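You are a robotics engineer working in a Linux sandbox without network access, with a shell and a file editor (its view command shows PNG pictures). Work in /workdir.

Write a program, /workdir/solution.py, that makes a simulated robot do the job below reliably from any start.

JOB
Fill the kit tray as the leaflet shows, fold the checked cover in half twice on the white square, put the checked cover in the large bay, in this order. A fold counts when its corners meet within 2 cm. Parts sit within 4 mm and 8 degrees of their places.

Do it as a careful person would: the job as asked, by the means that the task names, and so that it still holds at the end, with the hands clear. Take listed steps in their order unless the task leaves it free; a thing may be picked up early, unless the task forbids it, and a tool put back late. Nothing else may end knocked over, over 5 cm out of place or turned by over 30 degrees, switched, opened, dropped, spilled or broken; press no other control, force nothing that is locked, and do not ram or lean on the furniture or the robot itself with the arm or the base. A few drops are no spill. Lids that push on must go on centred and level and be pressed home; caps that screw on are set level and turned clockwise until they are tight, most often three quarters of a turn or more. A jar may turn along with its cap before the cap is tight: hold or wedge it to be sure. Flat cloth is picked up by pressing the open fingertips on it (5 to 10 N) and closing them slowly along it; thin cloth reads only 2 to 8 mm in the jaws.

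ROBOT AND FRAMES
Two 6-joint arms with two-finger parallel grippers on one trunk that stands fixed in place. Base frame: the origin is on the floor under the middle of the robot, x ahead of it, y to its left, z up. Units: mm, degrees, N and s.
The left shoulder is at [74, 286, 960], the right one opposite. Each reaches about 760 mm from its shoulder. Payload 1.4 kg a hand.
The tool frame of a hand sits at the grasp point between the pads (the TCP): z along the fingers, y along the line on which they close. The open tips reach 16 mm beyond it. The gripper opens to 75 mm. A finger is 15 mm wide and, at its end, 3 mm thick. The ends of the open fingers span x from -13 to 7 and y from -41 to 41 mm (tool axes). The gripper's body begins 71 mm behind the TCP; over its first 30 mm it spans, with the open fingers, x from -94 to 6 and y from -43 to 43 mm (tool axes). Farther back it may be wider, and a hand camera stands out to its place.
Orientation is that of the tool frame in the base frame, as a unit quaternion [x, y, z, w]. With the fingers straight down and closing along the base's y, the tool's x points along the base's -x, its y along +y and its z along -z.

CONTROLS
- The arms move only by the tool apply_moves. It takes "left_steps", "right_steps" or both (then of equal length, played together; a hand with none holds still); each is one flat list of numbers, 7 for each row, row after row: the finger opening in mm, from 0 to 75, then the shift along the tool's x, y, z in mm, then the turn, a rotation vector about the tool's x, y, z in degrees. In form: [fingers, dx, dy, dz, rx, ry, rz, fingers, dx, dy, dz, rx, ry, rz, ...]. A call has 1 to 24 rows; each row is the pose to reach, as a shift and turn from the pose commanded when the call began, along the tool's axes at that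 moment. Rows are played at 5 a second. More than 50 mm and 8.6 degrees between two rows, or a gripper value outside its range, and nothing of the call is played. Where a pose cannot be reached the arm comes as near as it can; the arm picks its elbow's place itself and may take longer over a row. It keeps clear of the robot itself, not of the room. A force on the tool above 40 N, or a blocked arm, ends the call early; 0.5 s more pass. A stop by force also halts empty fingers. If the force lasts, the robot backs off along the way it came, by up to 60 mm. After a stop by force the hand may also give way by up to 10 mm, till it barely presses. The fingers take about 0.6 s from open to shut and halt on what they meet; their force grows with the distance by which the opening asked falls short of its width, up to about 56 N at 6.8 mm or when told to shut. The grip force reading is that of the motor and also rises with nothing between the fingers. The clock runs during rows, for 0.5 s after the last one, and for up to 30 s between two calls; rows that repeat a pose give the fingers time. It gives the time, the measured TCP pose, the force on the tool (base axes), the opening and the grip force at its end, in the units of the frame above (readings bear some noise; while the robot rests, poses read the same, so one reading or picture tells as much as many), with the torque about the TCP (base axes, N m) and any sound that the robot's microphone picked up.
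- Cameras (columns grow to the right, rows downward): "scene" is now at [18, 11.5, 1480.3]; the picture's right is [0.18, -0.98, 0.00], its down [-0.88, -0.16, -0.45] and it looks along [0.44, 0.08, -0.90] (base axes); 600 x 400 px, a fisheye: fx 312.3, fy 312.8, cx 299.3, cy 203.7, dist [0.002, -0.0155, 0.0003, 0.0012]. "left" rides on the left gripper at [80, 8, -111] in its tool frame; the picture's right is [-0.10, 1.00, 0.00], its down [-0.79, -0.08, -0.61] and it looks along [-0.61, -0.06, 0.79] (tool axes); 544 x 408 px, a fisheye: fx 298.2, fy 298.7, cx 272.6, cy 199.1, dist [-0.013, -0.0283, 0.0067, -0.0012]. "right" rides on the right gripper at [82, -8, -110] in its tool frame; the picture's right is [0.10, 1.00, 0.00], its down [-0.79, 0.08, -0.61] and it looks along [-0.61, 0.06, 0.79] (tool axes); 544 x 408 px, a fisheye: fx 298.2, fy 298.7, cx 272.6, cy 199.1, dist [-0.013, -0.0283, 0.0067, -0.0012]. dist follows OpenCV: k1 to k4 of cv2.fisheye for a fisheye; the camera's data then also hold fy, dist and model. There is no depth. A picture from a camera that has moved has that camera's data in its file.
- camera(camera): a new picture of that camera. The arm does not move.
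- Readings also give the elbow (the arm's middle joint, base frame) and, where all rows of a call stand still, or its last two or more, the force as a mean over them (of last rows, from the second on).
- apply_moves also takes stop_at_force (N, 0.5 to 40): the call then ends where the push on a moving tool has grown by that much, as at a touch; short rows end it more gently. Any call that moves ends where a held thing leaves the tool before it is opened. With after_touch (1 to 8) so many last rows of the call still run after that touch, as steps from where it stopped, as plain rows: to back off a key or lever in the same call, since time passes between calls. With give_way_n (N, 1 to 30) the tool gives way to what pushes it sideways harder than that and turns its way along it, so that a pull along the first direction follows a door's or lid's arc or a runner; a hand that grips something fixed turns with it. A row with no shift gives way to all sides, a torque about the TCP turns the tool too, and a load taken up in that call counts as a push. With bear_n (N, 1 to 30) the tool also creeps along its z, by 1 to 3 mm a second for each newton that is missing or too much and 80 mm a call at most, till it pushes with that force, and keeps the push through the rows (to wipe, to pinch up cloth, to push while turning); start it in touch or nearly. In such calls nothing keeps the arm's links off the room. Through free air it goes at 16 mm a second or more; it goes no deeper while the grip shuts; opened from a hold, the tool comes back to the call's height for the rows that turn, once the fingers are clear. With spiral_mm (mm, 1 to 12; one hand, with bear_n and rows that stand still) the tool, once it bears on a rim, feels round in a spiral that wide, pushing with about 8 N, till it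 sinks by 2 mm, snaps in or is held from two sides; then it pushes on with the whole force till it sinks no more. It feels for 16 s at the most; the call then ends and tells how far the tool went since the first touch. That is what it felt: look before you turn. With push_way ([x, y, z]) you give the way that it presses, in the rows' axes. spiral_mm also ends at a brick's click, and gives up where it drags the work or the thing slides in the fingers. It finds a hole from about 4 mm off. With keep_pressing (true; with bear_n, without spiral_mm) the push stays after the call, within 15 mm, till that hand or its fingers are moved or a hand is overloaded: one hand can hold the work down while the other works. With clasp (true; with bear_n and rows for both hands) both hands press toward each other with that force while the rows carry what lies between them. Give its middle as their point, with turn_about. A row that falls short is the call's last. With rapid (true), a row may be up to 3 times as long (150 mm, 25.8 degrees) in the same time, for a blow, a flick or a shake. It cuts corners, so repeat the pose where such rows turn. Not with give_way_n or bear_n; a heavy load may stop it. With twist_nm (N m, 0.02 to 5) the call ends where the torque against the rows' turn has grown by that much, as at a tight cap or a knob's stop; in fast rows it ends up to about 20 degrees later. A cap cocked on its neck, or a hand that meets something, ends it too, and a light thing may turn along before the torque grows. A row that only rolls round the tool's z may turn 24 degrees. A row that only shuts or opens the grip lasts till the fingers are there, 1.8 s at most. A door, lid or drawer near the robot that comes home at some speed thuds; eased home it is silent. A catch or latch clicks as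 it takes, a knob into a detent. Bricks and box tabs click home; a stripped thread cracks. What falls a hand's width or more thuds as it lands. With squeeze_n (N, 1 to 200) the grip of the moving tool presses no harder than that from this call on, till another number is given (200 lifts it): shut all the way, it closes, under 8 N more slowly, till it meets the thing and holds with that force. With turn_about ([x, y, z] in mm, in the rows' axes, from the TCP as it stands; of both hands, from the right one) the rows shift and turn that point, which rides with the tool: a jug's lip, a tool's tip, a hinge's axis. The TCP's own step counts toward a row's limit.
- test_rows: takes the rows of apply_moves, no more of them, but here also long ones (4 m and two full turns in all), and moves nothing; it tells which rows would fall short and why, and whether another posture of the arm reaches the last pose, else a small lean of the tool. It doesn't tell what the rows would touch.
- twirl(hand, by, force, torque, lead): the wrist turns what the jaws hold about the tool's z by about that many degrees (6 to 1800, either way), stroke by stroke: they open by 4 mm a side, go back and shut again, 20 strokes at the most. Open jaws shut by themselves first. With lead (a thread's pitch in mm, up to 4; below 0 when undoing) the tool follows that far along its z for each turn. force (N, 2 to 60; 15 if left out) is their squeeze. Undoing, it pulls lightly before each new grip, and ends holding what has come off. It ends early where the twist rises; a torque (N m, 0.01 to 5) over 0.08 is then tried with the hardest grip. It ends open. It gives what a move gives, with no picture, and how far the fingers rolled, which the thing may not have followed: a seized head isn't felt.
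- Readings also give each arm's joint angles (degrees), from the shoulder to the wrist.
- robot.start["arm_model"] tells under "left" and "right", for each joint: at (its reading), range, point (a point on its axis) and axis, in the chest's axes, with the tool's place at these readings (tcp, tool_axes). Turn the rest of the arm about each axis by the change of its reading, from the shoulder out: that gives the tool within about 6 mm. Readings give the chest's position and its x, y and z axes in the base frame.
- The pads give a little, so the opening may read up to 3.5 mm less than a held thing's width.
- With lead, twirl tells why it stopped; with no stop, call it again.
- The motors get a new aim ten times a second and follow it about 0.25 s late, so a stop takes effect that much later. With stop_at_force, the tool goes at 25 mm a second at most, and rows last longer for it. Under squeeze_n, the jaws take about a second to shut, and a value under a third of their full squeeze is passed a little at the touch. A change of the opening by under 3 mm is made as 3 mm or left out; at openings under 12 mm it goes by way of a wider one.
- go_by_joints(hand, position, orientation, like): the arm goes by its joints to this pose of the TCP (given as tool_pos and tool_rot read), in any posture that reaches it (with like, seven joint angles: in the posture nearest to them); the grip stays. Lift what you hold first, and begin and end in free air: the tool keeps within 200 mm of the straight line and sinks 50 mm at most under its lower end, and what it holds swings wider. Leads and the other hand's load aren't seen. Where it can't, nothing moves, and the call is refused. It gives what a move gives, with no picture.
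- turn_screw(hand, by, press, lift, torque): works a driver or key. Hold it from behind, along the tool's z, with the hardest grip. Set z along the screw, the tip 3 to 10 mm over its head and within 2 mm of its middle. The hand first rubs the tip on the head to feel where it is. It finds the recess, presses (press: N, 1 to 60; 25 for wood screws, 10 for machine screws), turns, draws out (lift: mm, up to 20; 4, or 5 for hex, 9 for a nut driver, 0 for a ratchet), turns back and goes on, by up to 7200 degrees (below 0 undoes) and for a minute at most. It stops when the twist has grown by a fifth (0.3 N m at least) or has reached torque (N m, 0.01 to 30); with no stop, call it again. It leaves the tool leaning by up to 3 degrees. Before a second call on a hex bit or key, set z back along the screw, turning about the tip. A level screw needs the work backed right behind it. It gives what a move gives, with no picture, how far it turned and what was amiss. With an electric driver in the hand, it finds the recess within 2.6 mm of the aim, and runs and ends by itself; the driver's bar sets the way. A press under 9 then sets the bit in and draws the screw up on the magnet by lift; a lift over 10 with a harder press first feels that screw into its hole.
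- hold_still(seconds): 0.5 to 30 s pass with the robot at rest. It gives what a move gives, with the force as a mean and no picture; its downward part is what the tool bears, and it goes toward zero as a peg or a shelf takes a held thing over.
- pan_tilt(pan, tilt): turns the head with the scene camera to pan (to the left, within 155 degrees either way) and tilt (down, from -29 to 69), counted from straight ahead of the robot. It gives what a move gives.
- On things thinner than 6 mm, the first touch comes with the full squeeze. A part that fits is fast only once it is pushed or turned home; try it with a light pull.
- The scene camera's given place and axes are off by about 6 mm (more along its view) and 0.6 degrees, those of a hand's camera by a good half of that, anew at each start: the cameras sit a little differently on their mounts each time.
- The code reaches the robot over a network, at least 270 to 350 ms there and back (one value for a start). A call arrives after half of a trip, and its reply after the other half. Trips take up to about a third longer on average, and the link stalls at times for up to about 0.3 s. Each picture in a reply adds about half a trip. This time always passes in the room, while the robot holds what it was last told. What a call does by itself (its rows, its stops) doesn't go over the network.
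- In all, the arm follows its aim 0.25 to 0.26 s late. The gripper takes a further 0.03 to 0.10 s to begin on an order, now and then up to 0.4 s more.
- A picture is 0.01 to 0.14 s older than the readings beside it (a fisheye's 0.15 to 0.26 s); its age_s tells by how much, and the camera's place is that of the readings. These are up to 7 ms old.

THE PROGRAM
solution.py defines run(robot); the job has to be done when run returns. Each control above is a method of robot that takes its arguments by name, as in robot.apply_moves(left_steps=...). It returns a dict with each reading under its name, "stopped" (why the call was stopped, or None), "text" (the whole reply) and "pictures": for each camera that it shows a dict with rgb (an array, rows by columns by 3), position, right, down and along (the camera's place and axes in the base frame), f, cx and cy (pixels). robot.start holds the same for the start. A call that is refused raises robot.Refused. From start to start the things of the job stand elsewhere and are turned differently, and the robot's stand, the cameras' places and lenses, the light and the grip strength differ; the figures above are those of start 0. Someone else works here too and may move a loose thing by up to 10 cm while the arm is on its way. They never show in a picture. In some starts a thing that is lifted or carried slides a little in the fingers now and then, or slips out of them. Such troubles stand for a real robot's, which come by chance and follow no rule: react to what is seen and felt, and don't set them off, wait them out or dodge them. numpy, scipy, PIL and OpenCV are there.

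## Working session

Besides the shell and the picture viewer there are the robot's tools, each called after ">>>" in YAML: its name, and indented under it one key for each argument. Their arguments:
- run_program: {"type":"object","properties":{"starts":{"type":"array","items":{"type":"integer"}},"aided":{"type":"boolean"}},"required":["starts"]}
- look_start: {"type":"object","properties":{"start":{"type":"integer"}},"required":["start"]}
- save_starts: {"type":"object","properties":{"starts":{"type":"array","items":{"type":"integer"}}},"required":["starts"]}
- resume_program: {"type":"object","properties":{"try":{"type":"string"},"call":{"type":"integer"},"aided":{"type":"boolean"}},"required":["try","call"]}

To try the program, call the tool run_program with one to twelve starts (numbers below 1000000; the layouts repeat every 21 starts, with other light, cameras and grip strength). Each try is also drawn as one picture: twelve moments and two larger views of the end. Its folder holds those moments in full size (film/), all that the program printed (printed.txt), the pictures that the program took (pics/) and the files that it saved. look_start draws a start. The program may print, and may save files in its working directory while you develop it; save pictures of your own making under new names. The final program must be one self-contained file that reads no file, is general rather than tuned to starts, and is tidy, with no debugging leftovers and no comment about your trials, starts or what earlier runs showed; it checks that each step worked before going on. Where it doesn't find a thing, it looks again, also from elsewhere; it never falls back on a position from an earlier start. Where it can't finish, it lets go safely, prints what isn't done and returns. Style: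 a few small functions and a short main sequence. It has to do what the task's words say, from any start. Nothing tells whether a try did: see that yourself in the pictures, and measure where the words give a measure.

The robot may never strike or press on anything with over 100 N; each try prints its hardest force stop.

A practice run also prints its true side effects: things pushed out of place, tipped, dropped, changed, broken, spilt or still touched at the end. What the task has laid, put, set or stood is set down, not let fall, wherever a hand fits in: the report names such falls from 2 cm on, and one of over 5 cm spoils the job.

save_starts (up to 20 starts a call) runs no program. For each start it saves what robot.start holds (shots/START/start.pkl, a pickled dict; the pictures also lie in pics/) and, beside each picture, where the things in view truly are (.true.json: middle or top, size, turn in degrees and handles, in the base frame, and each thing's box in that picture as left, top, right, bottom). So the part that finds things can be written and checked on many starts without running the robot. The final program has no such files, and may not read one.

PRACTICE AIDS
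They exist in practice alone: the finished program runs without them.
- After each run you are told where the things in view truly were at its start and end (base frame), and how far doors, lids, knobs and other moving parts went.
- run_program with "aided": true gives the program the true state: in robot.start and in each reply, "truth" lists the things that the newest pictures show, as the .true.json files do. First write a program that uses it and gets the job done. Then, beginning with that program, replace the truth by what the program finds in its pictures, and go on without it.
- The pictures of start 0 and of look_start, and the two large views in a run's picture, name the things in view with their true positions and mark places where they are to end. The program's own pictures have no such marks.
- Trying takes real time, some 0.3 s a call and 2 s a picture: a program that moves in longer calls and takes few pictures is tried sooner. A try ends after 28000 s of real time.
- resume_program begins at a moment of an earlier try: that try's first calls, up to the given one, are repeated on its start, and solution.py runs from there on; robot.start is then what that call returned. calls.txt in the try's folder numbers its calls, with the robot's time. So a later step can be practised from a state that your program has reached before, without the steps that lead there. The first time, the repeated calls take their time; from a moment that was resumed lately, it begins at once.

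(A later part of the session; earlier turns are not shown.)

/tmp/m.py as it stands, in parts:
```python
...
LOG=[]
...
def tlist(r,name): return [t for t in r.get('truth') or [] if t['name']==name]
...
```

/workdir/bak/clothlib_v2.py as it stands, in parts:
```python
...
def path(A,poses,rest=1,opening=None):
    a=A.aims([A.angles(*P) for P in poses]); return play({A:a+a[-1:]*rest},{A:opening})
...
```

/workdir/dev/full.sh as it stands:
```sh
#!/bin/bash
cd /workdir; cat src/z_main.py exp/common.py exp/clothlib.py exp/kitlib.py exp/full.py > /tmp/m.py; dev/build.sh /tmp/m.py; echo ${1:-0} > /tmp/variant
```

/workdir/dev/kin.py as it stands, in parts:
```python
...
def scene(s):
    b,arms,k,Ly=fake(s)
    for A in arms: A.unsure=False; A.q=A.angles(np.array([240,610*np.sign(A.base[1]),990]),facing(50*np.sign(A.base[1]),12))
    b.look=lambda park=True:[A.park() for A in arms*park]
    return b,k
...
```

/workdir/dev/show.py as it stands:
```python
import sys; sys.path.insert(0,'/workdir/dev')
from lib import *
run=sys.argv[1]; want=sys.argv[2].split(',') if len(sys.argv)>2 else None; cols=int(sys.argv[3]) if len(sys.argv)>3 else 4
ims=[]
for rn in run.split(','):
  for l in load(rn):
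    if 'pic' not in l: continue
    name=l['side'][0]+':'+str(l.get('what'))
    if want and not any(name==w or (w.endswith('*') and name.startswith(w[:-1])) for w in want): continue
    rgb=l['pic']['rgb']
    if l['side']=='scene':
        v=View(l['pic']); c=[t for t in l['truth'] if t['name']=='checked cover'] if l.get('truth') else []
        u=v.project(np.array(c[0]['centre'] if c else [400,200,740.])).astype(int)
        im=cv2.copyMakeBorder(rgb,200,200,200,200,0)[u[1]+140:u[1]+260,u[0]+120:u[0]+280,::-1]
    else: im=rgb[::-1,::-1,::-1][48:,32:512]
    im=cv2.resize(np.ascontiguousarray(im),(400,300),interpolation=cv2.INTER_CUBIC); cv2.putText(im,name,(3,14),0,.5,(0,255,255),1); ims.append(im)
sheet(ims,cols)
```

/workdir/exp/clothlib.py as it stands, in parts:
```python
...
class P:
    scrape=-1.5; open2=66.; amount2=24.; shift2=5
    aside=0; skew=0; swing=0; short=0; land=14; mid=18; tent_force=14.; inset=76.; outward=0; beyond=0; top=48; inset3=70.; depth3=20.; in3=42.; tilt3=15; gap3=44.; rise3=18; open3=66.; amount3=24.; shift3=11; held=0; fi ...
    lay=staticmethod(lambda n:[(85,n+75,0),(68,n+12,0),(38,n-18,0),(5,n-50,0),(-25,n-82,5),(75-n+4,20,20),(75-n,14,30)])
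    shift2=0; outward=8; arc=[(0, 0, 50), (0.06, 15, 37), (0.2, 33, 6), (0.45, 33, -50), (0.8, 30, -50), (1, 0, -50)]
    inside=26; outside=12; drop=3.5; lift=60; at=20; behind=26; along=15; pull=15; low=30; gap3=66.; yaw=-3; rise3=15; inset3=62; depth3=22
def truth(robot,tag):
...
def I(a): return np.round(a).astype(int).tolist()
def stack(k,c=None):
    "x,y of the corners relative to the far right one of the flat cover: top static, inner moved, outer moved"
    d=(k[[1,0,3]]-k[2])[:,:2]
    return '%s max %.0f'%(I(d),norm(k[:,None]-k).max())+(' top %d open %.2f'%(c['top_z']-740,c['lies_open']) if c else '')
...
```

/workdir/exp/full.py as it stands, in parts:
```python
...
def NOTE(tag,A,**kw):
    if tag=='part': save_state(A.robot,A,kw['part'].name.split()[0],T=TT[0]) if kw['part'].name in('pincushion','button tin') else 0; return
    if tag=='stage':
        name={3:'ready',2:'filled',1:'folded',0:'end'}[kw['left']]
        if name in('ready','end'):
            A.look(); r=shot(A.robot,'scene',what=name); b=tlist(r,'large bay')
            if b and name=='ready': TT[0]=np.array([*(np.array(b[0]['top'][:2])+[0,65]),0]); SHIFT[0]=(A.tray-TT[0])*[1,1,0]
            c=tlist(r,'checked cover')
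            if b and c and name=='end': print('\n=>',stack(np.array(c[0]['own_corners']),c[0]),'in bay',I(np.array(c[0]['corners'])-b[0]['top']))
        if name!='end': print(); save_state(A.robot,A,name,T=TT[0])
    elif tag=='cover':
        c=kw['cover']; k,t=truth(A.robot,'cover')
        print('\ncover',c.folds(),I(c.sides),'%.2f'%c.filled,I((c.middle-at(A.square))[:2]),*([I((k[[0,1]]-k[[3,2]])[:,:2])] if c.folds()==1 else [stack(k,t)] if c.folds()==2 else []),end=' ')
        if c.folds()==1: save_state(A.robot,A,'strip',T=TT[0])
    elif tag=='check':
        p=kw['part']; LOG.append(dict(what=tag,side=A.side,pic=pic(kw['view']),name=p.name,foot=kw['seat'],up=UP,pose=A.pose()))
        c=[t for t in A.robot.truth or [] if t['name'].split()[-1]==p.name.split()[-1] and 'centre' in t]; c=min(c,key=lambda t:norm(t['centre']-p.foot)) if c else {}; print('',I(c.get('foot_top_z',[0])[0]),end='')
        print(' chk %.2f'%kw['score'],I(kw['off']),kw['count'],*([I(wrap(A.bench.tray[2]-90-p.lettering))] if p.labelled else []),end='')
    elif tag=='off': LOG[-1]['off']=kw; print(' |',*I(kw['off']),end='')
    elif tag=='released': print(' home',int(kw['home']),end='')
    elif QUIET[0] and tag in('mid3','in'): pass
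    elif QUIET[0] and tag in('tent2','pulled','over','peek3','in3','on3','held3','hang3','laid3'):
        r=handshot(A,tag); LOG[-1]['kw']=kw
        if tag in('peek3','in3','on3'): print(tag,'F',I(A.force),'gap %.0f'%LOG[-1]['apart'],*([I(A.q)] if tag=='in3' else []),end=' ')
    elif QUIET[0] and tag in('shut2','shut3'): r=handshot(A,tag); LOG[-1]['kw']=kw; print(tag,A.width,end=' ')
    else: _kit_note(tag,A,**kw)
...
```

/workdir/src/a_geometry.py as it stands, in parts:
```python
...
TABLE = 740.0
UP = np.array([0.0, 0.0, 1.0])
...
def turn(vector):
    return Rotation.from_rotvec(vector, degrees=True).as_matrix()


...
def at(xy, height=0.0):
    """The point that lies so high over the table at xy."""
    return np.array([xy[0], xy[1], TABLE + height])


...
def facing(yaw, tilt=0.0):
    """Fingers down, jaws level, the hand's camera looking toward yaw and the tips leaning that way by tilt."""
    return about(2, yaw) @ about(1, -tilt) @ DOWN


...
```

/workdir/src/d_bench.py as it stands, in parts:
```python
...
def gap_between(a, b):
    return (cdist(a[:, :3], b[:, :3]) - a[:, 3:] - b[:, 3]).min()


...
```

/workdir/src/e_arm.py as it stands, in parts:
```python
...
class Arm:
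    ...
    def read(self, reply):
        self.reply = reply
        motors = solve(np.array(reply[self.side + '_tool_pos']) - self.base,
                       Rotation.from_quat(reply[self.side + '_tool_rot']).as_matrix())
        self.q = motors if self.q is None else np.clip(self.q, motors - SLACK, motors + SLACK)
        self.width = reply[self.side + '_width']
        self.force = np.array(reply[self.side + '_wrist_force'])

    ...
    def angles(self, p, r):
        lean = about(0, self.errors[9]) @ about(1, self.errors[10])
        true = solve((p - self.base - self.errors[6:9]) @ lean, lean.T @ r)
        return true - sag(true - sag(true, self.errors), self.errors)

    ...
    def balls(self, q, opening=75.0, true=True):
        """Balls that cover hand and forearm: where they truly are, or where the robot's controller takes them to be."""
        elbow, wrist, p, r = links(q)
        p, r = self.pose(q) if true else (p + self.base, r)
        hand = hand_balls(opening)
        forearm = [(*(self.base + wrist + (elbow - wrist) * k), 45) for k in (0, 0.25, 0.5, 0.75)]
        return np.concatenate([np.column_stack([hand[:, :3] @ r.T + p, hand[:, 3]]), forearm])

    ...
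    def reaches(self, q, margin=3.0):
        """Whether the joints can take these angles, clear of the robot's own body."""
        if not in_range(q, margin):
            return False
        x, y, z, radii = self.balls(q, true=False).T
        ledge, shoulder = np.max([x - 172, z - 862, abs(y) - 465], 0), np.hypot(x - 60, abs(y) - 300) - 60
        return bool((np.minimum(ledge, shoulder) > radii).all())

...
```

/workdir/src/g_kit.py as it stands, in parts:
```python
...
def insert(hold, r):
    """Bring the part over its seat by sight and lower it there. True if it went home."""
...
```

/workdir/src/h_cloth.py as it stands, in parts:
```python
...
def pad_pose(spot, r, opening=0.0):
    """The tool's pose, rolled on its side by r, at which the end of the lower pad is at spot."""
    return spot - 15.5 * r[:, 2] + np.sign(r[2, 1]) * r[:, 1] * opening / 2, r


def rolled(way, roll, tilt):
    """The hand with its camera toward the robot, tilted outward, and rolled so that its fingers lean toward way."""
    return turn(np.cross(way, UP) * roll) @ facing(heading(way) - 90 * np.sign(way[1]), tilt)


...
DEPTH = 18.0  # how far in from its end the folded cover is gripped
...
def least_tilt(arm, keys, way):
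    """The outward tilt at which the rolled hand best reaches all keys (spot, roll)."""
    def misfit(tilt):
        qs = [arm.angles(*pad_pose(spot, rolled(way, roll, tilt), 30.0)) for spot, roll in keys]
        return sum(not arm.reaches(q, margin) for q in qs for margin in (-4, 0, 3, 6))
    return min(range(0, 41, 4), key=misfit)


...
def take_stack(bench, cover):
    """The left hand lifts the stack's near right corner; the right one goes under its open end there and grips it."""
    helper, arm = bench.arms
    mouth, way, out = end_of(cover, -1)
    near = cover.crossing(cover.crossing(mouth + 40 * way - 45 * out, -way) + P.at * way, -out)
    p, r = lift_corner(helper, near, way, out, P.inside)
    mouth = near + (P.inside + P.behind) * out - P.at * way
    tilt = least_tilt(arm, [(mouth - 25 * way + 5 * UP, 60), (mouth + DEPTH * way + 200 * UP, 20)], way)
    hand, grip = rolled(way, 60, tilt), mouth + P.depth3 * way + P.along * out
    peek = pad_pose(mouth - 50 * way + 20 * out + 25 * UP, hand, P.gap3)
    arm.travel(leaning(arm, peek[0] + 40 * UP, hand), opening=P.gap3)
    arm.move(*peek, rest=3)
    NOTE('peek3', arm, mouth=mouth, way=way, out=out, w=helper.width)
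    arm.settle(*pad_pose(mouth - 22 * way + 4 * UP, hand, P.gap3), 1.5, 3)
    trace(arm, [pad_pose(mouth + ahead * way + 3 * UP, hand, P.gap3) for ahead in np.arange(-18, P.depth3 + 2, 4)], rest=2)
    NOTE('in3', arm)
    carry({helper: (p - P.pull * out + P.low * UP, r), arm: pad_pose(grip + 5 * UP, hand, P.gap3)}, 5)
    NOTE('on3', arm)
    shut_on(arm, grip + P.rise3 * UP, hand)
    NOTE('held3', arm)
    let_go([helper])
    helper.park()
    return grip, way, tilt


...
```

```bash
cd /workdir; for r in $(ls runs | grep -E '^(11[7-9]|12[0-5])_'); do echo "== $r"; cat runs/$r/printed.txt | cut -c1-330; done | tail -70; python3 dev/show.py 123_start9,124_start1,125_start2 'r:peek3,r:in3,r:on3,r:shut3,s:end' 5; ls -la m.png
```

```text
== 117_start9
{'inside': 42, 'aside': 35, 'skew': 25, 'swing': 35, 'mid': 14, 'lay': [(220, 175), (190, 150), (125, 138), (80, 112), (40, 78), (10, 42), (-4, 13)]}
  shut3 3.8 tilt 24  lift3 3.8  start3 3.8 corners-tip [[-19, -47, -140], [-32, -42, -144], [-26, -1, -165], [-50, -26, -144]]  mid3 3.8 corners-tip [[22, -86, -123], [19, -86, -124], [39, -63, -126], [11, -87, -126]]  laid3 3.8 corners-tip [[78, -122, 21], [76, -122, 19], [102, -114, 9], [70, -124, 21]]
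=> True [[32, 9], [8, 1], [7, 2]] max 36 top 43 open 0.26 in bay [[-54, 55, 13], [-95, -77, 8], [63, -93, 19], [83, 28, 4]]
== 118_start1
{'inside': 42, 'aside': 35, 'skew': 25, 'swing': 35, 'mid': 14, 'lay': [(220, 175), (190, 150), (125, 138), (80, 112), (40, 78), (10, 42), (-4, 13)]}
  shut3 6.3 tilt 32  lift3 3.3  start3 3.3 corners-tip [[-8, -44, -135], [-11, -47, -142], [4, 18, -168], [-32, -6, -168]]  mid3 3.3 corners-tip [[50, -80, -105], [49, -85, -109], [97, -27, -123], [73, -73, -124]]  laid3 3.3 corners-tip [[76, -114, 12], [75, -119, 11], [130, -74, 29], [113, -113, 6]]
=> True [[14, 39], [-37, -2], [-37, -6]] max 70 top 45 open 0.28 in bay [[-47, 52, 12], [-87, -56, 15], [80, -93, 18], [84, 56, 11]]
== 119_start2
{'inside': 40, 'aside': 0, 'mid': 14, 'lay': [(215, 150), (175, 132), (115, 122), (75, 100), (40, 70), (12, 40), (-2, 13)]}
## 9 <module>>run>stow>gather>play stopped in row 17 (right hand): the arm was blocked; the commanded pose is now the measure []
## 10 <module>>run>stow>gather>play stopped in row 7 (right hand): the arm was blocked; the commanded pose is now the measured []
## 11 <module>>run>stow>gather>play stopped in row 7 (right hand): the arm was blocked; the commanded pose is now the measured []
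  shut3 3.1 tilt 44  lift3 3.1  start3 3.1 corners-tip [[-8, -75, -109], [-23, -65, -122], [-25, -55, -141], [-23, -64, -136]]  mid3 3.1 corners-tip [[32, -84, -102], [39, -80, -109], [48, -64, -122], [44, -79, -121]]  laid3 3.1 corners-tip [[100, -90, -15], [104, -88, -16], [120, -70, -17], [116, -86, -17]]
=> True [[3, 16], [-12, -3], [-11, -1]] max 24 top 50 open 0.25 in bay [[75, 59, 11], [-65, 30, 15], [-70, -84, 18], [87, -89, 1]]
== 120_start9
{'inside': 35, 'at': 28}
w 6.1 pinch from mouth [-35, 22]
(0, 30) 2.5 [[-3, 2], [-9, -6], [1, -2]] max 11
(-8, 45) 2.5 [[-3, 2], [-23, -16], [-9, -8]] max 28
(-15, 60) 2.5 [[-3, 2], [-44, -27], [-28, -19]] max 52
(-35, 60) 2.5 [[-3, 2], [-69, -35], [-53, -30]] max 77
== 121_start1
{'inside': 28, 'at': 20}
w 4.1 pinch from mouth [-41, 14]
(0, 30) 4.1 [[-3, 3], [2, 7], [-1, 5]] max 8
(-8, 45) 4.1 [[-3, 3], [3, 8], [-2, 5]] max 9
(-15, 60) 4.1 [[-2, 4], [4, 9], [-1, 5]] max 10
(-35, 60) 4.1 [[-2, 4], [5, 9], [0, 6]] max 11
== 122_start2
{'inside': 45, 'at': 28}
w 3.4 pinch from mouth [-23, 22]
(0, 30) 3.4 [[-4, 1], [-5, -8], [2, 1]] max 12
(-8, 45) 3.4 [[-2, 3], [-9, -7], [-2, 1]] max 13
(-15, 60) 3.4 [[-2, 2], [-14, -5], [-7, 3]] max 15
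(-35, 60) 3.4 [[-1, 2], [-14, -4], [-8, 3]] max 15
== 123_start9
{}
  peek3 7.9 [[-3, 2], [-8, 0], [-3, -1]] max 9 
  in3 65.9 [[-4, 2], [-7, 0], [-2, -1]] max 8 
  on3 65.9 [[-5, 2], [-17, -2], [-11, -3]] max 18 
  held3 4.0 [[-5, 2], [-18, 0], [-11, -1]] max 19 
  shut3 4.0 [[-4, 2], [-17, 0], [-10, -1]] max 19 [82, -11, -10]
 tilt 0  hang3 4.0 corners-tip [[62, -2, 19], [68, -13, 17], [73, -22, 9], [78, -19, 12]]  laid3 4.0 corners-tip [[64, -11, 4], [70, -15, 2], [66, -28, -9], [73, -28, -6]] tilt 0
=> True [[-8, 0], [-12, 14], [-6, 10]] max 19 top 42 open 0.26 in bay [[67, 67, 3], [-79, 34, 15], [-39, -96, 29], [89, -82, 2]]
== 124_start1
{}
  peek3 3.7 [[-2, 4], [3, 8], [-3, 5]] max 9 
## 14 take_stack>settle>move>follow>play stopped in row 3 (right hand): the force on the tool passed its limit at 40 N (the reading []
  in3 65.5 [[-3, 3], [3, 8], [-3, 4]] max 9 
  on3 65.9 [[-2, 3], [1, 9], [-4, 5]] max 9 
  held3 4.4 [[-2, 3], [1, 10], [-5, 7]] max 13 
  shut3 4.4 [[-2, 4], [1, 10], [-5, 7]] max 10 [60, -19, 4]
 tilt 4  hang3 4.4 corners-tip [[54, 2, 24], [48, -5, 23], [47, -20, 19], [52, -14, 25]]  laid3 4.4 corners-tip [[60, -10, 11], [55, -11, 11], [53, -26, 0], [57, -23, 8]] tilt 0
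=> True [[-1, 4], [4, 13], [-4, 8]] max 14 top 35 open 0.25 in bay [[71, 66, 2], [-79, 50, 5], [-65, -73, 10], [67, -86, 2]]
== 125_start2
{}
  peek3 3.4 [[-5, 2], [-13, -8], [-2, 0]] max 16 
  in3 66.0 [[-5, 1], [-9, -8], [-1, 0]] max 12 
  on3 66.0 [[-4, 2], [-12, -6], [-2, 1]] max 16 
  held3 4.3 [[-4, 2], [-13, -5], [-2, 1]] max 18 
  shut3 4.3 [[-3, 2], [-13, -5], [-2, 1]] max 19 [71, -17, -1]
 tilt 0  hang3 4.3 corners-tip [[46, -23, 30], [53, -31, 16], [49, -36, 9], [55, -36, 15]]  laid3 4.3 corners-tip [[55, -18, 15], [62, -23, 2], [58, -27, -2], [62, -28, 3]] tilt 0
=> True [[-3, 1], [-10, 3], [-1, 6]] max 11 top 34 open 0.26 in bay [[77, 63, 9], [-74, 45, 16], [-62, -93, 20], [72, -86, 2]]
-rw-r--r-- 1 agent agent 2201193 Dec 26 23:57 m.png
```

View /workdir/m.png

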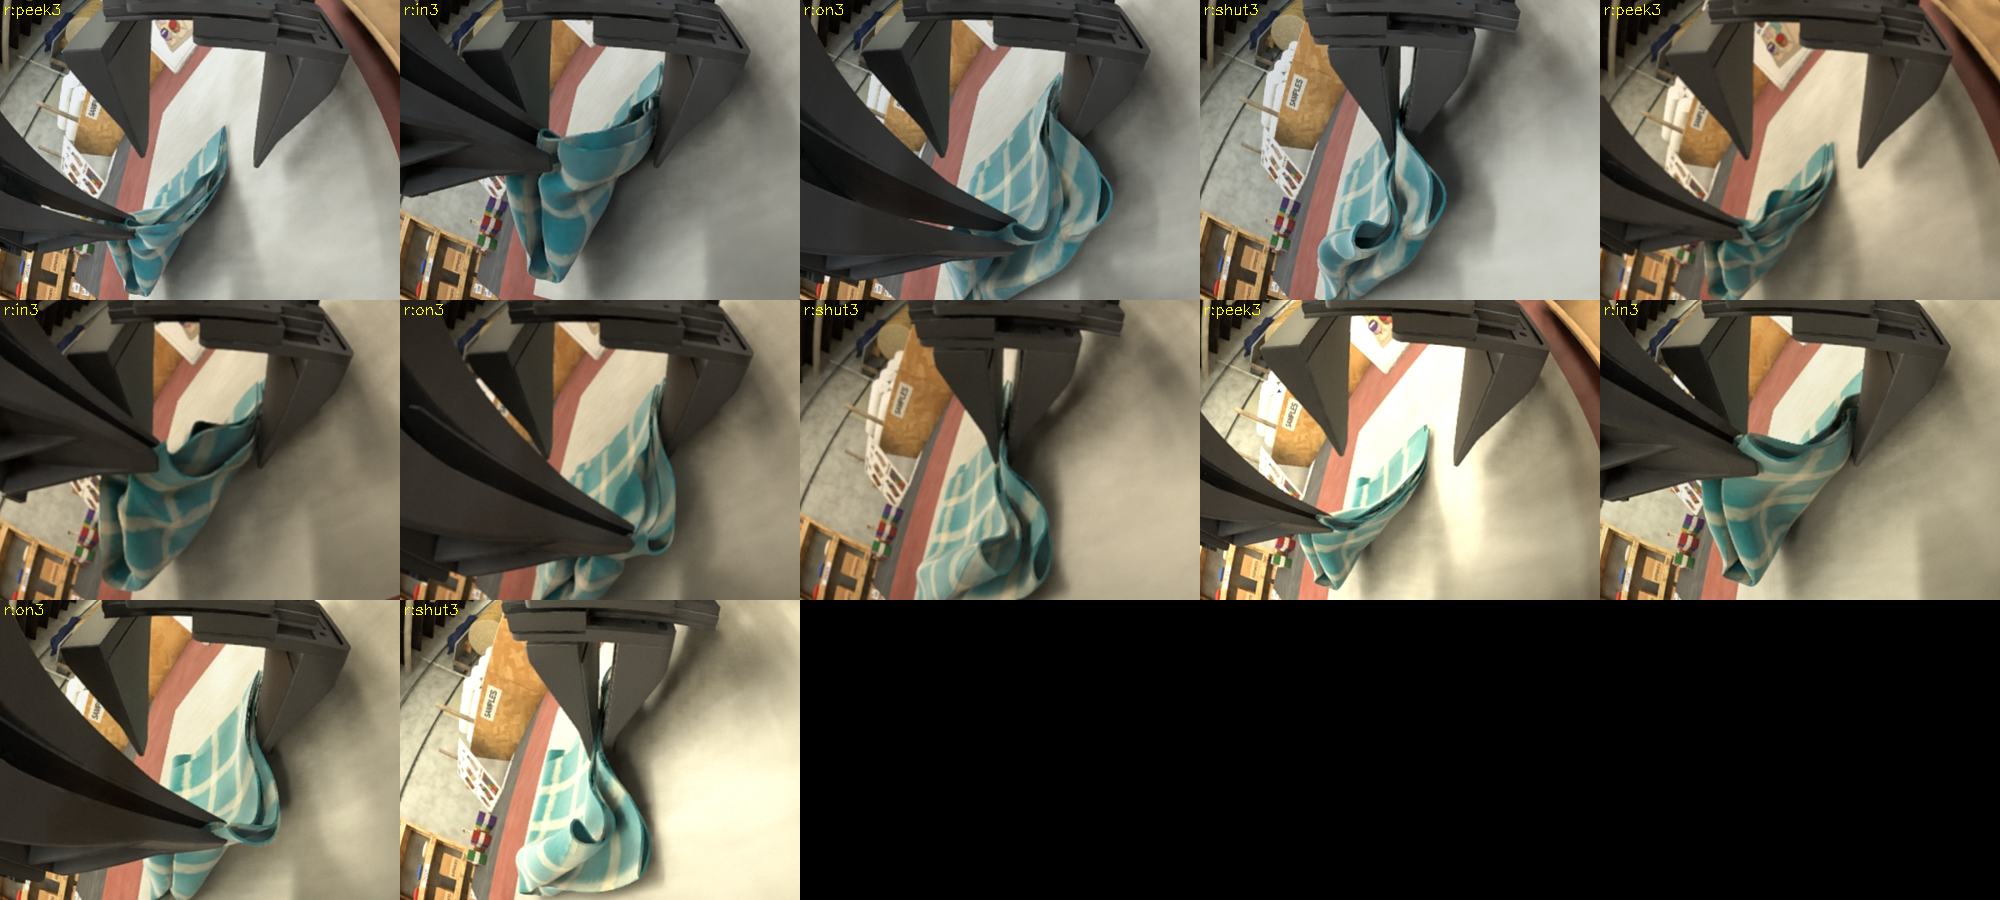

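```bash
cd /workdir; cp -r src bak/src_0000; python3 - <<'E'
import re
s=open('src/h_cloth.py').read()
s=s.replace("""    tilt = least_tilt(arm, [(mouth - 25 * way + 5 * UP, 60), (mouth + DEPTH * way + 200 * UP, 20)], way)
    hand, grip = rolled(way, 60, tilt), mouth""","""    tilt = 0
    hand, grip = rolled(way, 60, tilt), mouth""")
open('src/h_cloth.py','w').write(s)
s=open('exp/clothlib.py').read()
s=s.replace("behind=26; along=15; pull=15; low=30; gap3=66.; yaw=-3;","behind=30; along=15; pull=0; low=32; gap3=60.; yaw=-8;")
open('exp/clothlib.py','w').write(s)
s=open('exp/full.py').read()
s=s.replace("""        if tag in('peek3','in3','on3'): print(tag,'F',I(A.force),'gap %.0f'%LOG[-1]['apart'],*([I(A.q)] if tag=='in3' else []),end=' ')""",
"""        c=tlist(r,'checked cover'); k=np.array(c[0]['own_corners']) if c else None
        if tag=='peek3': print('\\nw',kw['w'],end=' ')
        if tag in('peek3','held3','hang3','laid3','over') and c: print(tag,stack(k),end=' ')
        if tag in('in3','on3'): print('gap %.0f'%LOG[-1]['apart'],end=' ')""")
open('exp/full.py','w').write(s)
E
cat > /tmp/resume <<'E'
[('073_start9','folded',4,{}),('074_start1','folded',4,{}),('075_start2','folded',4,{})]
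E
dev/full.sh; ls runs/073_start9/*.pkl runs/059_start1/*.pkl
```

```text
1878 solution.py
runs/059_start1/log.pkl
runs/059_start1/state_flat.pkl
runs/059_start1/state_folded.pkl
runs/059_start1/state_strip.pkl
runs/073_start9/log.pkl
runs/073_start9/state_folded.pkl
```

>>> resume_program:
  try: "073_start9"
  call: 107
  aided: true

```text
start 9: the program ran to its end; ended at 340 s after 37 calls; force stops 0; side effects: none; picture: runs/130_start9/film.png
truly, at the start (base frame, mm): thread spool middle [698.0, -395.0, 768.0], turned 22.0 degrees; thread spool middle [553.0, -143.0, 768.0], turned -168.0 degrees; braid reel middle [395.0, -449.0, 760.0], turned -39.0 degrees; needle tube middle [520.0, -239.0, 769.0], turned -92.0 degrees; button tin middle [634.0, 46.0, 760.0], turned 123.0 degrees; pincushion middle [612.0, -322.0, 763.0], turned -173.0 degrees; checked cover middle [429.0, 167.0, 741.0], its own corners [[261.0, 311.0, 741.0], [285.0, 10.0, 742.0], [588.0, 28.0, 741.0], [564.0, 330.0, 741.0]], 100% lying open; white square top [435.0, 140.0, 740.0], turned -90.0 degrees; large bay top [375.0, -290.0, 745.0], turned -90.0 degrees; kit tray middle [375.0, -225.0, 758.0], turned -90.0 degrees
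truly, at the end (base frame, mm): thread spool middle [698.0, -395.0, 768.0], turned 22.0 degrees; thread spool middle [553.0, -143.0, 768.0], turned -168.0 degrees; braid reel middle [395.0, -449.0, 760.0], turned -39.0 degrees; needle tube middle [520.0, -239.0, 769.0], turned -92.0 degrees; button tin middle [634.0, 46.0, 760.0], turned 123.0 degrees; pincushion middle [612.0, -322.0, 763.0], turned -173.0 degrees; checked cover middle [378.0, -286.0, 756.0], its own corners [[452.0, -361.0, 748.0], [373.0, -309.0, 746.0], [465.0, -350.0, 746.0], [454.0, -367.0, 746.0]], 27% lying open; white square top [435.0, 140.0, 740.0], turned -90.0 degrees; large bay top [375.0, -290.0, 745.0], turned -90.0 degrees; fabric roll middle [380.0, 905.0, 775.0], turned -90.0 degrees; fabric roll middle [455.0, 905.0, 775.0], turned -90.0 degrees; fabric roll middle [380.0, 980.0, 775.0], turned -90.0 degrees

w 8.3 peek3 [[-4, 3], [-20, -9], [-13, -8]] max 22 gap 12 gap 18 held3 [[-6, 2], [-16, -10], [-11, -8]] max 20 shut3 3.8 hang3 [[-71, -50], [0, 38], [3, 31]] max 213 laid3 [[-92, 40], [-14, -10], [-12, -15]] max 100 
=> [[-92, 41], [-13, -11], [-11, -17]] max 101 top 43 open 0.27 in bay [[58, 85, 20], [-68, 56, 14], [-67, -71, 10], [79, -77, 1]]
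calls 37
```

>>> resume_program:
  try: "074_start1"
  call: 107
  aided: true

```text
start 1: the program ran to its end; ended at 354 s after 39 calls; force stops 0; side effects: none; picture: runs/131_start1/film.png
truly, at the start (base frame, mm): thread spool middle [525.0, -154.0, 768.0], turned -146.0 degrees; thread spool middle [674.0, -300.0, 768.0], turned -95.0 degrees; braid reel middle [589.0, -328.0, 760.0], turned -99.0 degrees; needle tube middle [514.0, -433.0, 769.0], turned -73.0 degrees; button tin middle [587.0, -66.0, 760.0], turned 68.0 degrees; pincushion middle [568.0, -243.0, 763.0], turned 92.0 degrees; checked cover middle [466.0, 197.0, 741.0], its own corners [[303.0, 347.0, 741.0], [316.0, 45.0, 742.0], [620.0, 53.0, 741.0], [606.0, 355.0, 741.0]], 100% lying open; white square top [435.0, 190.0, 740.0], turned -90.0 degrees; large bay top [375.0, -240.0, 745.0], turned -90.0 degrees; kit tray middle [375.0, -175.0, 758.0], turned -90.0 degrees
truly, at the end (base frame, mm): thread spool middle [525.0, -154.0, 768.0], turned -146.0 degrees; thread spool middle [674.0, -300.0, 768.0], turned -95.0 degrees; braid reel middle [589.0, -328.0, 760.0], turned -99.0 degrees; needle tube middle [514.0, -433.0, 769.0], turned -73.0 degrees; button tin middle [587.0, -66.0, 760.0], turned 68.0 degrees; pincushion middle [568.0, -243.0, 763.0], turned 92.0 degrees; checked cover middle [373.0, -249.0, 751.0], its own corners [[454.0, -308.0, 749.0], [442.0, -323.0, 746.0], [445.0, -324.0, 748.0], [446.0, -315.0, 750.0]], 26% lying open; white square top [435.0, 190.0, 740.0], turned -90.0 degrees; large bay top [375.0, -240.0, 745.0], turned -90.0 degrees; fabric roll middle [380.0, 955.0, 775.0], turned -90.0 degrees

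w 4.4 peek3 [[-2, 3], [2, 8], [-3, 4]] max 9 gap 17 gap 17 held3 [[-3, 3], [4, 11], [-2, 6]] max 12 shut3 5.5 hang3 [[-6, -4], [8, 14], [1, 10]] max 23 laid3 [[-9, -3], [6, 10], [-1, 6]] max 20 
=> [[-3, 1], [9, 16], [1, 9]] max 19 top 32 open 0.26 in bay [[70, 66, 1], [-80, 51, 20], [-66, -93, 13], [70, -84, 3]]
calls 39
```

>>> resume_program:
  try: "075_start2"
  call: 106
  aided: true

```text
start 2: the program ran to its end; ended at 343 s after 36 calls; force stops 0; side effects: none; picture: runs/132_start2/film.png
truly, at the start (base frame, mm): thread spool middle [500.0, -15.0, 768.0], turned 65.0 degrees; thread spool middle [560.0, -70.0, 768.0], turned -77.0 degrees; braid reel middle [584.0, 31.0, 760.0], turned 19.0 degrees; needle tube middle [577.0, 160.0, 769.0], turned 54.0 degrees; button tin middle [470.0, 76.0, 760.0], turned 22.0 degrees; pincushion middle [583.0, -137.0, 763.0], turned 15.0 degrees; checked cover middle [362.0, 318.0, 741.0], its own corners [[232.0, 498.0, 741.0], [184.0, 200.0, 742.0], [483.0, 145.0, 741.0], [531.0, 444.0, 741.0]], 100% lying open; white square top [385.0, 290.0, 740.0], turned -90.0 degrees; large bay top [325.0, -140.0, 745.0], turned -90.0 degrees; leaflet middle [738.0, 162.0, 873.0], turned -89.0 degrees; kit tray middle [325.0, -75.0, 758.0], turned -90.0 degrees
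truly, at the end (base frame, mm): thread spool middle [500.0, -15.0, 768.0], turned 65.0 degrees; thread spool middle [560.0, -70.0, 768.0], turned -77.0 degrees; braid reel middle [584.0, 31.0, 760.0], turned 19.0 degrees; needle tube middle [577.0, 160.0, 769.0], turned 54.0 degrees; button tin middle [470.0, 76.0, 760.0], turned 22.0 degrees; pincushion middle [583.0, -137.0, 763.0], turned 15.0 degrees; checked cover middle [319.0, -145.0, 751.0], its own corners [[390.0, -215.0, 750.0], [383.0, -214.0, 746.0], [394.0, -217.0, 746.0], [397.0, -208.0, 746.0]], 27% lying open; white square top [385.0, 290.0, 740.0], turned -90.0 degrees; large bay top [325.0, -140.0, 745.0], turned -90.0 degrees

w 4.1 peek3 [[-4, 2], [-15, -12], [-2, 0]] max 19 gap 20 gap 15 held3 [[-9, 1], [-10, -11], [-1, 0]] max 18 shut3 3.8 hang3 [[-31, 2], [10, 25], [-1, 9]] max 69 laid3 [[-13, 2], [-6, 3], [3, 9]] max 19 
=> [[-11, 3], [-4, 2], [3, 9]] max 15 top 32 open 0.27 in bay [[67, 71, 10], [-78, 59, 12], [-69, -88, 4], [69, -77, 1]]
calls 36
```

```bash
cd /workdir; python3 dev/show.py 130_start9,131_start1,132_start2 'r:peek3,r:in3,r:on3,r:shut3,r:hang3' 5
```

```text
(no output)
```

View /workdir/m.png

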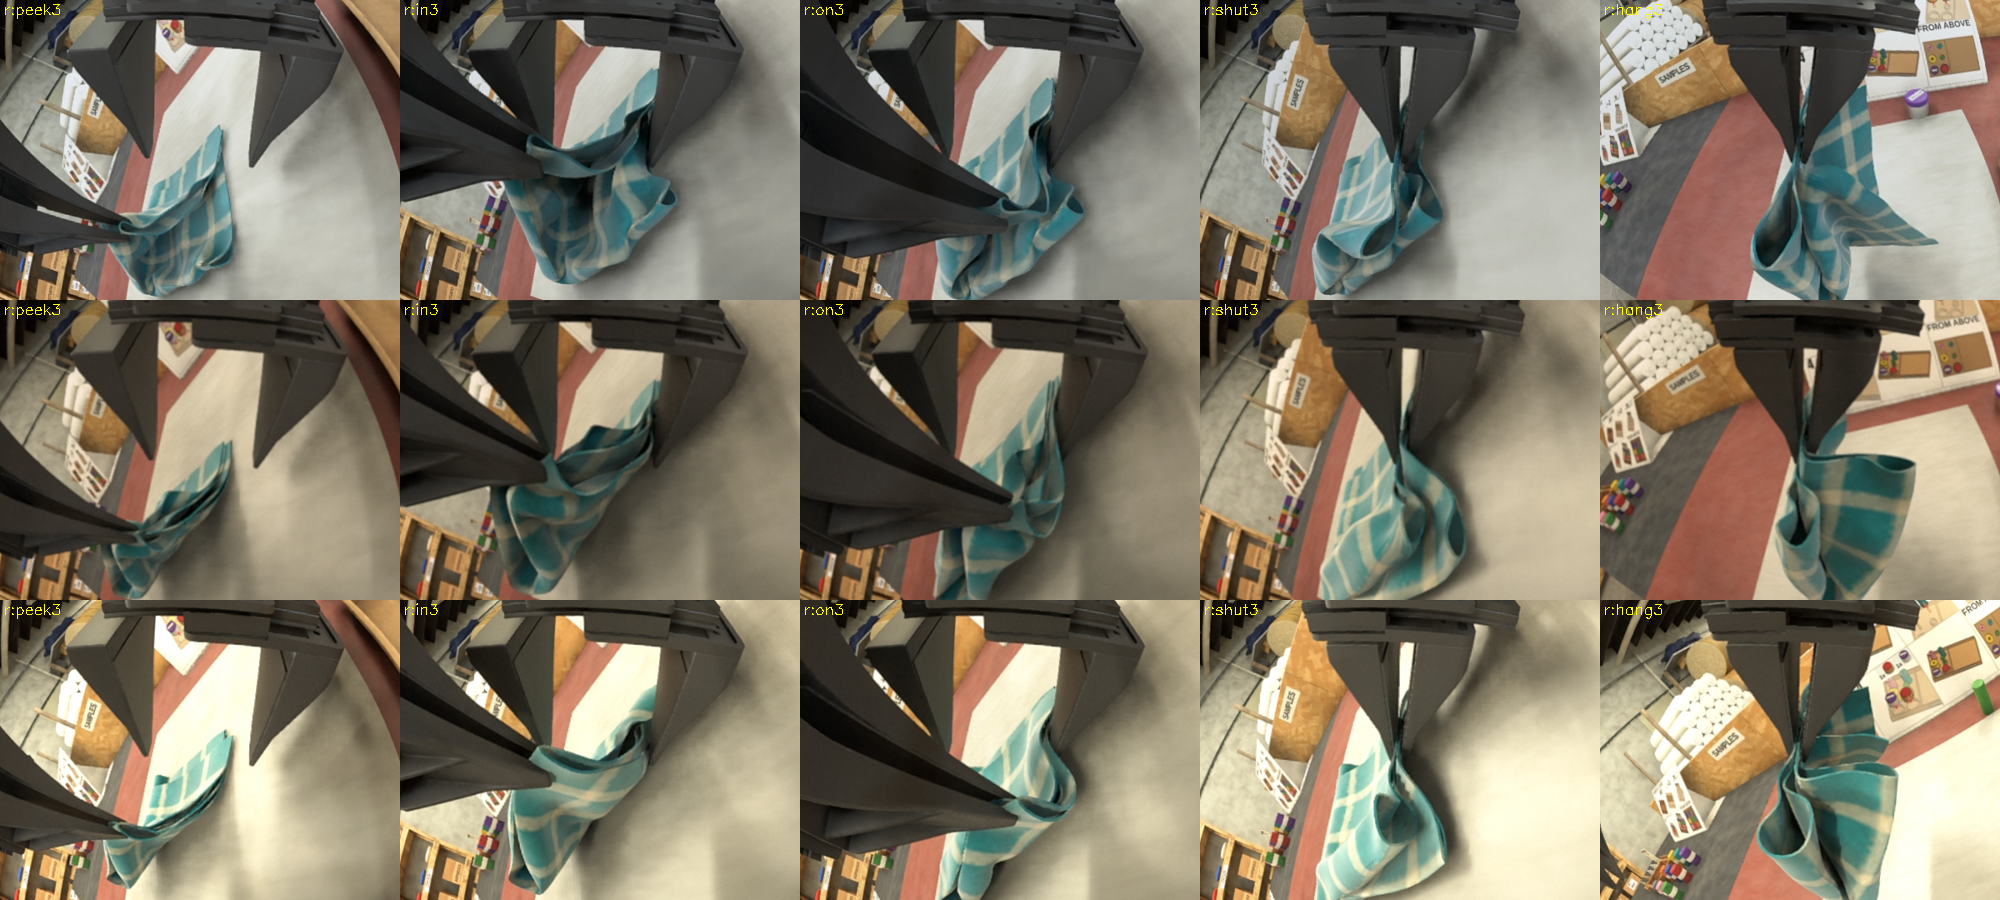

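```bash
cd /workdir; for r in $(ls runs | grep -E '^(0[5-8][0-9]|11[0-6])_'); do t=$(grep -aE '^\{|^=>' runs/$r/printed.txt | cut -c1-150 | tr '\n' ' '); [ -n "$t" ] && echo "$r $t"; done | tail -52; ls -t exp | head -30 | tr '\n' ' '
```

```text
051_start1 {'bias': 7} => [[-14, -5], [-19, 9], [-4, -7]] max 23 top 30 open 0.27 
052_start1 {'bias': 14} => [[-11, -21], [-23, 13], [-8, -2]] max 37 top 30 open 0.26 
053_start1 {'bias': 4, 'ws': ((48, 32), (74, 38), (60, 38))} => [[-36, -17], [-39, 5], [-37, 2]] max 40 top 33 open 0.30 
054_start1 {'sense': -1, 'to': -60} => [[24, 9], [15, 24], [19, 27]] max 33 top 29 open 0.28 
055_start1 => [[-8, 5], [19, 11], [24, 12]] max 33 top 40 open 0.27 
056_start1 {'d': 70} {} => [[-3, 5], [-13, 25], [-11, 24]] max 28 top 27 open 0.28 
057_start1 {'d': 70} {'top': 38} => [[-2, 0], [-13, 29], [-12, 28]] max 32 top 31 open 0.28 
058_start1 {} => [[1, 8], [-11, 14], [-18, -51]] max 65 top 38 open 0.24 in bay [-1. -5. 11.] 
060_start9 {} 
061_start9 {'gather': 50} 
062_start9 {'gather': 36, 'twice': 1} 
063_start9 {'gather': 50, 'force': 16.0, 'd': 70} 
064_start9 {'d': 62, 'amount': 34} 
065_start9 {'d': 72, 'amount': 40, 'force': 16.0} 
066_start9 {'d': 72, 'amount': 42, 'force': 16.0, 'pin': 0.4} 
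067_start1 {} => True [[-8, -4], [-8, 12], [1, 2]] max 28 top 28 open 0.28 [155.4 163.1] 0.87 
068_start9 {} => True [[-7, -3], [7, 12], [0, -5]] max 24 top 33 open 0.28 [152.9 156.3] 0.88 
069_start2 {} => True [[-7, -3], [20, 21], [4, 0]] max 37 top 29 open 0.29 [154.7 155.9] 0.87 
070_start9 {'d': 76, 'amount': 22, 'force': 14.0, 'start': 66.0} 
071_start9 {'d': 76, 'amount': 26, 'force': 14.0, 'pin': 0} 
072_start1 {'d': 76, 'amount': 22, 'force': 14.0, 'start': 66.0} 
073_start9 {} => True [[-4, 3], [-9, 1], [-2, -2]] max 10 top 29 open 0.27 [155.7 156.5] 0.88 
074_start1 {} => True [[-2, 3], [-2, 6], [-2, 5]] max 7 top 30 open 0.28 [152.1 156.8] 0.89 
075_start2 {} => True [[-4, 2], [0, -1], [0, 0]] max 7 top 30 open 0.27 [151.7 155.9] 0.87 
079_start9 {} => True [[-3, 6], [12, 8], [9, 4]] max 15 top 33 open 0.25 in bay [1, -5, 9] 
080_start1 {} => True [[-6, 4], [4, 11], [0, 8]] max 13 top 40 open 0.27 in bay [-6, -1, 6] 
081_start2 {} => True [[24, 127], [6, 12], [3, 9]] max 132 top 45 open 0.31 in bay [0, 19, 10] 
082_start9 {} => True [[27, 169], [4, 12], [6, 1]] max 172 top 44 open 0.32 in bay [-3, 20, 8] 
083_start1 {} => True [[-10, 0], [8, 24], [4, 20]] max 30 top 60 open 0.24 in bay [-11, -4, 10] 
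084_start2 {} => True [[-43, -20], [7, 1], [3, 2]] max 55 top 35 open 0.25 in bay [-11, -5, 10] 
085_start9 {'kind': 'spine', 'outside': 8, 'w': 44, 'inset': 60, 'f': 9} => [[-25, 2], [13, 5], [-3, -7]] max 38 top 31 open 0.24 
086_start1 {'kind': 'spine', 'outside': -8, 'w': 40, 'inset': 60, 'f': 12} => [[-1, 21], [27, 68], [16, 60]] max 73 top 33 open 0.29 
087_start2 {'kind': 'pleat', 'w': 60, 'inset': 76, 'f': 14} => [[80, 165], [58, -19], [8, 6]] max 185 top 39 open 0.27 
088_start9 {'outside': 8, 'inside': 30, 'inset': 60, 'f': 10, 'pin': 1} => [[-19, 23], [19, 2], [5, 16]] max 43 top 37 open 0.23 
089_start1 {'outside': 8, 'inside': 20, 'inset': 50, 'f': 10, 'pin': 1} => [[-12, 63], [30, 5], [-4, -7]] max 72 top 35 open 0.25 
110_start9 {} => [359.2  92.1 740. ] [[-5, 1], [-20, -13], [-14, -21]] max 25 top 32 open 0.27 [154.3 157.8] 0.86 => True [[-9, 8], [14, -284], [19, -296]] max 306 top 39 open 0.50 in bay [-9, 71, 12] 
111_start1 {} => [355.  155.2 740. ] [[-2, 3], [-19, -18], [-16, -17]] max 27 top 34 open 0.27 [152.7 156. ] 0.87 => True [[-49, 53], [-39, -137], [-44, -249]] max 302 top 53 open 0.46 in bay [0, 110, 20] 
112_start9 {'inside': 35, 'outside': 10, 'f': 10, 'pin': 1, 'at': 0.45} => [[-4, 2], [-4, -9], [4, 5]] max 16 top 33 open 0.26 
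113_start1 {'inside': 50, 'outside': 10, 'f': 10, 'pin': 1, 'at': 0.45} => [[-46, 52], [-3, 5], [-4, 1]] max 69 top 36 open 0.26 
114_start2 {'inside': 62, 'outside': 10, 'f': 10, 'pin': 1, 'at': 0.45} => [[-32, 37], [-8, -5], [-7, -5]] max 49 top 37 open 0.26 
115_start9 {'inside': 45} => True [[9, 13], [-14, -12], [-12, -12]] max 34 top 43 open 0.25 in bay [[-85, 56, 12], [-95, -68, 13], [51, -79, 1], [47, 76, 11]] 
116_start1 {'inside': 45} => True [[2, -3], [-19, -17], [-15, -13]] max 26 top 50 open 0.25 in bay [[53, 70, 9], [-95, 49, 14], [-81, -74, 1], [69, -60, 1]] 
full.py clothlib.py common.py kitlib.py k5.py m3.py m2.py m1.py p3.py p2.py p1.py k9.py k8.py k7.py k6.py k4.py k2.py k3.py k1.py h2.py h1lib.py h1.py g9.py g8.py g6.py g7.py g5.py g4.py g3.py g2.py 
```

```bash
cd /workdir; cat > dev/t78.py <<'E'
import sys; sys.path.insert(0,'dev')
from kin import *
for s,x in ((0,365),(1,365),(7,400),(2,365),(11,325)):
    b,k=scene(s); L,R=b.arms; way=np.array([0,1.,0]); out=np.array([1.,0,0]); end=b.square[1]-50
    print(s,b.square[:2],x)
    for lean,tl in ((5,25),(25,25),(35,25),(35,35),(45,25)):
      row=[]
      for at_,behind,tw in ((20,12,0),(28,12,0),(28,12,8),(28,4,8)):
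        pin=at([x-76+26,end+at_],52); r=turn(np.cross(out,UP)*lean)@facing(-90,tl); ql=L.angles(pin-15.5*r[:,2],r); Lb=L.balls(ql,4)
        hand=rolled(way,60,0); hand=turn(hand[:,2]*tw)@hand; g=at([x-76+26+behind,end+22])
        qs=[R.angles(*pad_pose(g+a*way+3*UP,hand,70)) for a in (-44,-30,-15,0)]
        row.append('gap %2.0f j6 %4.0f low %2.0f'%(min(gap_between(Lb,R.balls(q,70)) for q in qs),min(q[5] for q in qs),(lambda B:(B[:,2]-B[:,3]).min())(R.balls(qs[-1],70))-TABLE))
      print('  lean',lean,tl,L.reaches(ql),I(ql) if 0 else np.round(ql).astype(int),' | '.join(row))
E
python3 dev/t78.py; sed -n 1,60p src/b_vision.py | head -90; grep -n "def teal" -A6 src/b_vision.py
```

```text
0 [435. 140.] 365
  lean 5 25 True [-31  12 135  15 -19 -57] gap  1 j6  -60 low  1 | gap  1 j6  -60 low  1 | gap  8 j6  -68 low -0 | gap  1 j6  -68 low -0
  lean 25 25 False [-39   4 154 -12  -5 -55] gap  4 j6  -60 low  1 | gap  4 j6  -60 low  1 | gap 13 j6  -68 low -0 | gap  5 j6  -68 low -0
  lean 35 25 False [-44   6 161 -29   3 -55] gap  6 j6  -60 low  1 | gap  6 j6  -60 low  1 | gap 14 j6  -68 low -0 | gap  7 j6  -68 low -0
  lean 35 35 False [-36   7 167 -41 -11 -60] gap  5 j6  -60 low  1 | gap  4 j6  -60 low  1 | gap 13 j6  -68 low -0 | gap  6 j6  -68 low -0
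  lean 45 25 False [-49  14 168 -51  12 -57] gap  6 j6  -60 low  1 | gap  7 j6  -60 low  1 | gap 14 j6  -68 low -0 | gap  8 j6  -68 low -0
1 [435. 190.] 365
  lean 5 25 False [-22   8 140  18 -21 -67] gap  1 j6  -64 low  1 | gap  1 j6  -64 low  1 | gap  8 j6  -72 low -0 | gap  1 j6  -72 low -0
  lean 25 25 False [-28  -2 159 -11 -11 -64] gap  4 j6  -64 low  1 | gap  4 j6  -64 low  1 | gap 13 j6  -72 low -0 | gap  5 j6  -72 low -0
  lean 35 25 False [-32  -1 168 -30  -4 -64] gap  6 j6  -64 low  1 | gap  6 j6  -64 low  1 | gap 14 j6  -72 low -0 | gap  7 j6  -72 low -0
  lean 35 35 False [-22   2 172 -37 -21 -71] gap  5 j6  -64 low  1 | gap  4 j6  -64 low  1 | gap 13 j6  -72 low -0 | gap  6 j6  -72 low -0
  lean 45 25 False [-37  11 176 -57   3 -65] gap  6 j6  -64 low  1 | gap  7 j6  -64 low  1 | gap 14 j6  -72 low -0 | gap  8 j6  -72 low -0
7 [385. 240.] 400
  lean 5 25 True [ -9  13 133  25 -24 -80] gap  1 j6  -65 low  1 | gap  1 j6  -65 low  1 | gap  8 j6  -73 low -0 | gap  1 j6  -73 low -0
  lean 25 25 False [-12   2 155  -6 -20 -78] gap  4 j6  -65 low  1 | gap  4 j6  -65 low  1 | gap 13 j6  -73 low -0 | gap  5 j6  -73 low -0
  lean 35 25 False [-14   2 165 -26 -17 -78] gap  6 j6  -65 low  1 | gap  6 j6  -65 low  1 | gap 14 j6  -73 low -0 | gap  7 j6  -73 low -0
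  lean 35 35 False [ -4   5 165 -27 -33 -86] gap  5 j6  -65 low  1 | gap  4 j6  -65 low  1 | gap 13 j6  -73 low -0 | gap  6 j6  -73 low -0
  lean 45 25 False [-16  11 174 -53 -14 -79] gap  6 j6  -65 low  1 | gap  7 j6  -65 low  1 | gap 14 j6  -73 low -0 | gap  8 j6  -73 low -0
2 [385. 290.] 365
  lean 5 25 False [  1   7 141  28 -25 -91] gap  1 j6  -70 low  1 | gap  1 j6  -70 low  1 | gap  8 j6  -77 low -0 | gap  1 j6  -78 low -0
  lean 25 25 False [  2  -7 162   1 -26 -92] gap  4 j6  -70 low  1 | gap  4 j6  -70 low  1 | gap 13 j6  -77 low -0 | gap  5 j6  -78 low -0
  lean 35 25 False [  2  -9 172 -18 -26 -92] gap  6 j6  -70 low  1 | gap  6 j6  -70 low  1 | gap 14 j6  -77 low -0 | gap  7 j6  -78 low -0
  lean 35 35 False [  13   -3  168  -12  -42 -104] gap  5 j6  -70 low  1 | gap  4 j6  -70 low  1 | gap 13 j6  -77 low -0 | gap  6 j6  -78 low -0
  lean 45 25 False [  2   3 182 -49 -27 -92] gap  6 j6  -70 low  1 | gap  7 j6  -70 low  1 | gap 14 j6  -77 low -0 | gap  8 j6  -78 low -0
11 [335. 240.] 325
  lean 5 25 False [-13  -2 150  21 -23 -76] gap  1 j6  -70 low  1 | gap  1 j6  -70 low  1 | gap  8 j6  -78 low -0 | gap  1 j6  -78 low -0
  lean 25 25 False [-18 -17 170  -4 -16 -73] gap  4 j6  -70 low  1 | gap  4 j6  -70 low  1 | gap 13 j6  -78 low -0 | gap  5 j6  -78 low -0
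  lean 35 25 False [-22 -20 180 -21 -11 -72] gap  6 j6  -70 low  1 | gap  6 j6  -70 low  1 | gap 14 j6  -78 low -0 | gap  7 j6  -78 low -0
  lean 35 35 False [ -7 -15 181 -24 -31 -83] gap  5 j6  -70 low  1 | gap  4 j6  -70 low  1 | gap 13 j6  -78 low -0 | gap  6 j6  -78 low -0
  lean 45 25 False [-28  10 190 -69  -4 -71] gap  6 j6  -70 low  1 | gap  7 j6  -70 low  1 | gap 14 j6  -78 low -0 | gap  8 j6  -78 low -0


# ---------------------------------------------------------------- pictures

class View:
    """A fisheye picture and the pose (p, r) of its camera. red and blue are logs of their ratio to green.

    clear marks the pixels that neither the picture's border nor the camera's own gripper spoils."""

    def __init__(self, picture):
        self.rgb = np.asarray(picture['rgb'], np.float32)
        self.p = np.array(picture['position'], float)
        self.r = Rotation.from_matrix(np.array([picture[k] for k in ('right', 'down', 'along')]).T).as_matrix()
        self.focal = np.array([picture['f'], picture['fy']])
        self.centre = np.array([picture['cx'], picture['cy']])
        self.dist = np.array(picture['dist'])
        self.soft = cv2.GaussianBlur(self.rgb, (0, 0), 0.7)
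        red, green, blue = np.moveaxis(np.log(self.soft + 6), 2, 0)
        self.red, self.blue, self.light = red - green, blue - green, self.soft.max(2)
        self.clear = np.pad(np.ones(np.subtract(green.shape, 6), bool), 3)

    def stretch(self, angle):
        s, k = angle * angle, self.dist
        return 1 + s * (k[0] + s * (k[1] + s * (k[2] + s * k[3])))

    def pixels(self, points):
        """Where points in the camera's own axes show."""
        off = np.hypot(points[..., 0], points[..., 1]) + 1e-9
        angle = np.minimum(np.arctan2(off, points[..., 2]), 1.4)
        return points[..., :2] * (angle * self.stretch(angle) / off)[..., None] * self.focal + self.centre

    def own(self, points):
        return (np.asarray(points, float) - self.p) @ self.r

    def project(self, points):
        return self.pixels(self.own(points))

    def rays(self, pixels):
        m = (np.asarray(pixels, float) - self.centre) / self.focal
        angle = off = norm(m) + 1e-9
        for _ in range(6):
            angle = off / self.stretch(angle)
        return np.concatenate([m * (np.sin(angle) / off)[..., None], np.cos(angle)[..., None]], -1) @ self.r.T

    def on_level(self, pixels, height):
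        rays = self.rays(pixels)
        return self.p + rays * ((TABLE + height - self.p[2]) / rays[..., 2])[..., None]


def sample(image, pixels):
    """The image at the pixels; zero outside it."""
    flat = pixels.astype(np.float32).reshape(-1, pixels.shape[-2], 2)
    return cv2.remap(image, flat, None, cv2.INTER_LINEAR).reshape(pixels.shape[:-1] + image.shape[2:])


def blur(image, sigma):
    return cv2.GaussianBlur(image.astype(np.float32), (0, 0), sigma)


def disc(radius):
95:def teal(view):
96-    return (view.red < -0.28) & (abs(view.blue) < 0.3) & (view.light > 40)
97-
98-
99-# An outline is an array of samples: a point, a point farther along the edge and a point on its darker side.
100-
101-def straight(a, b, outward, spacing=6.0):
```

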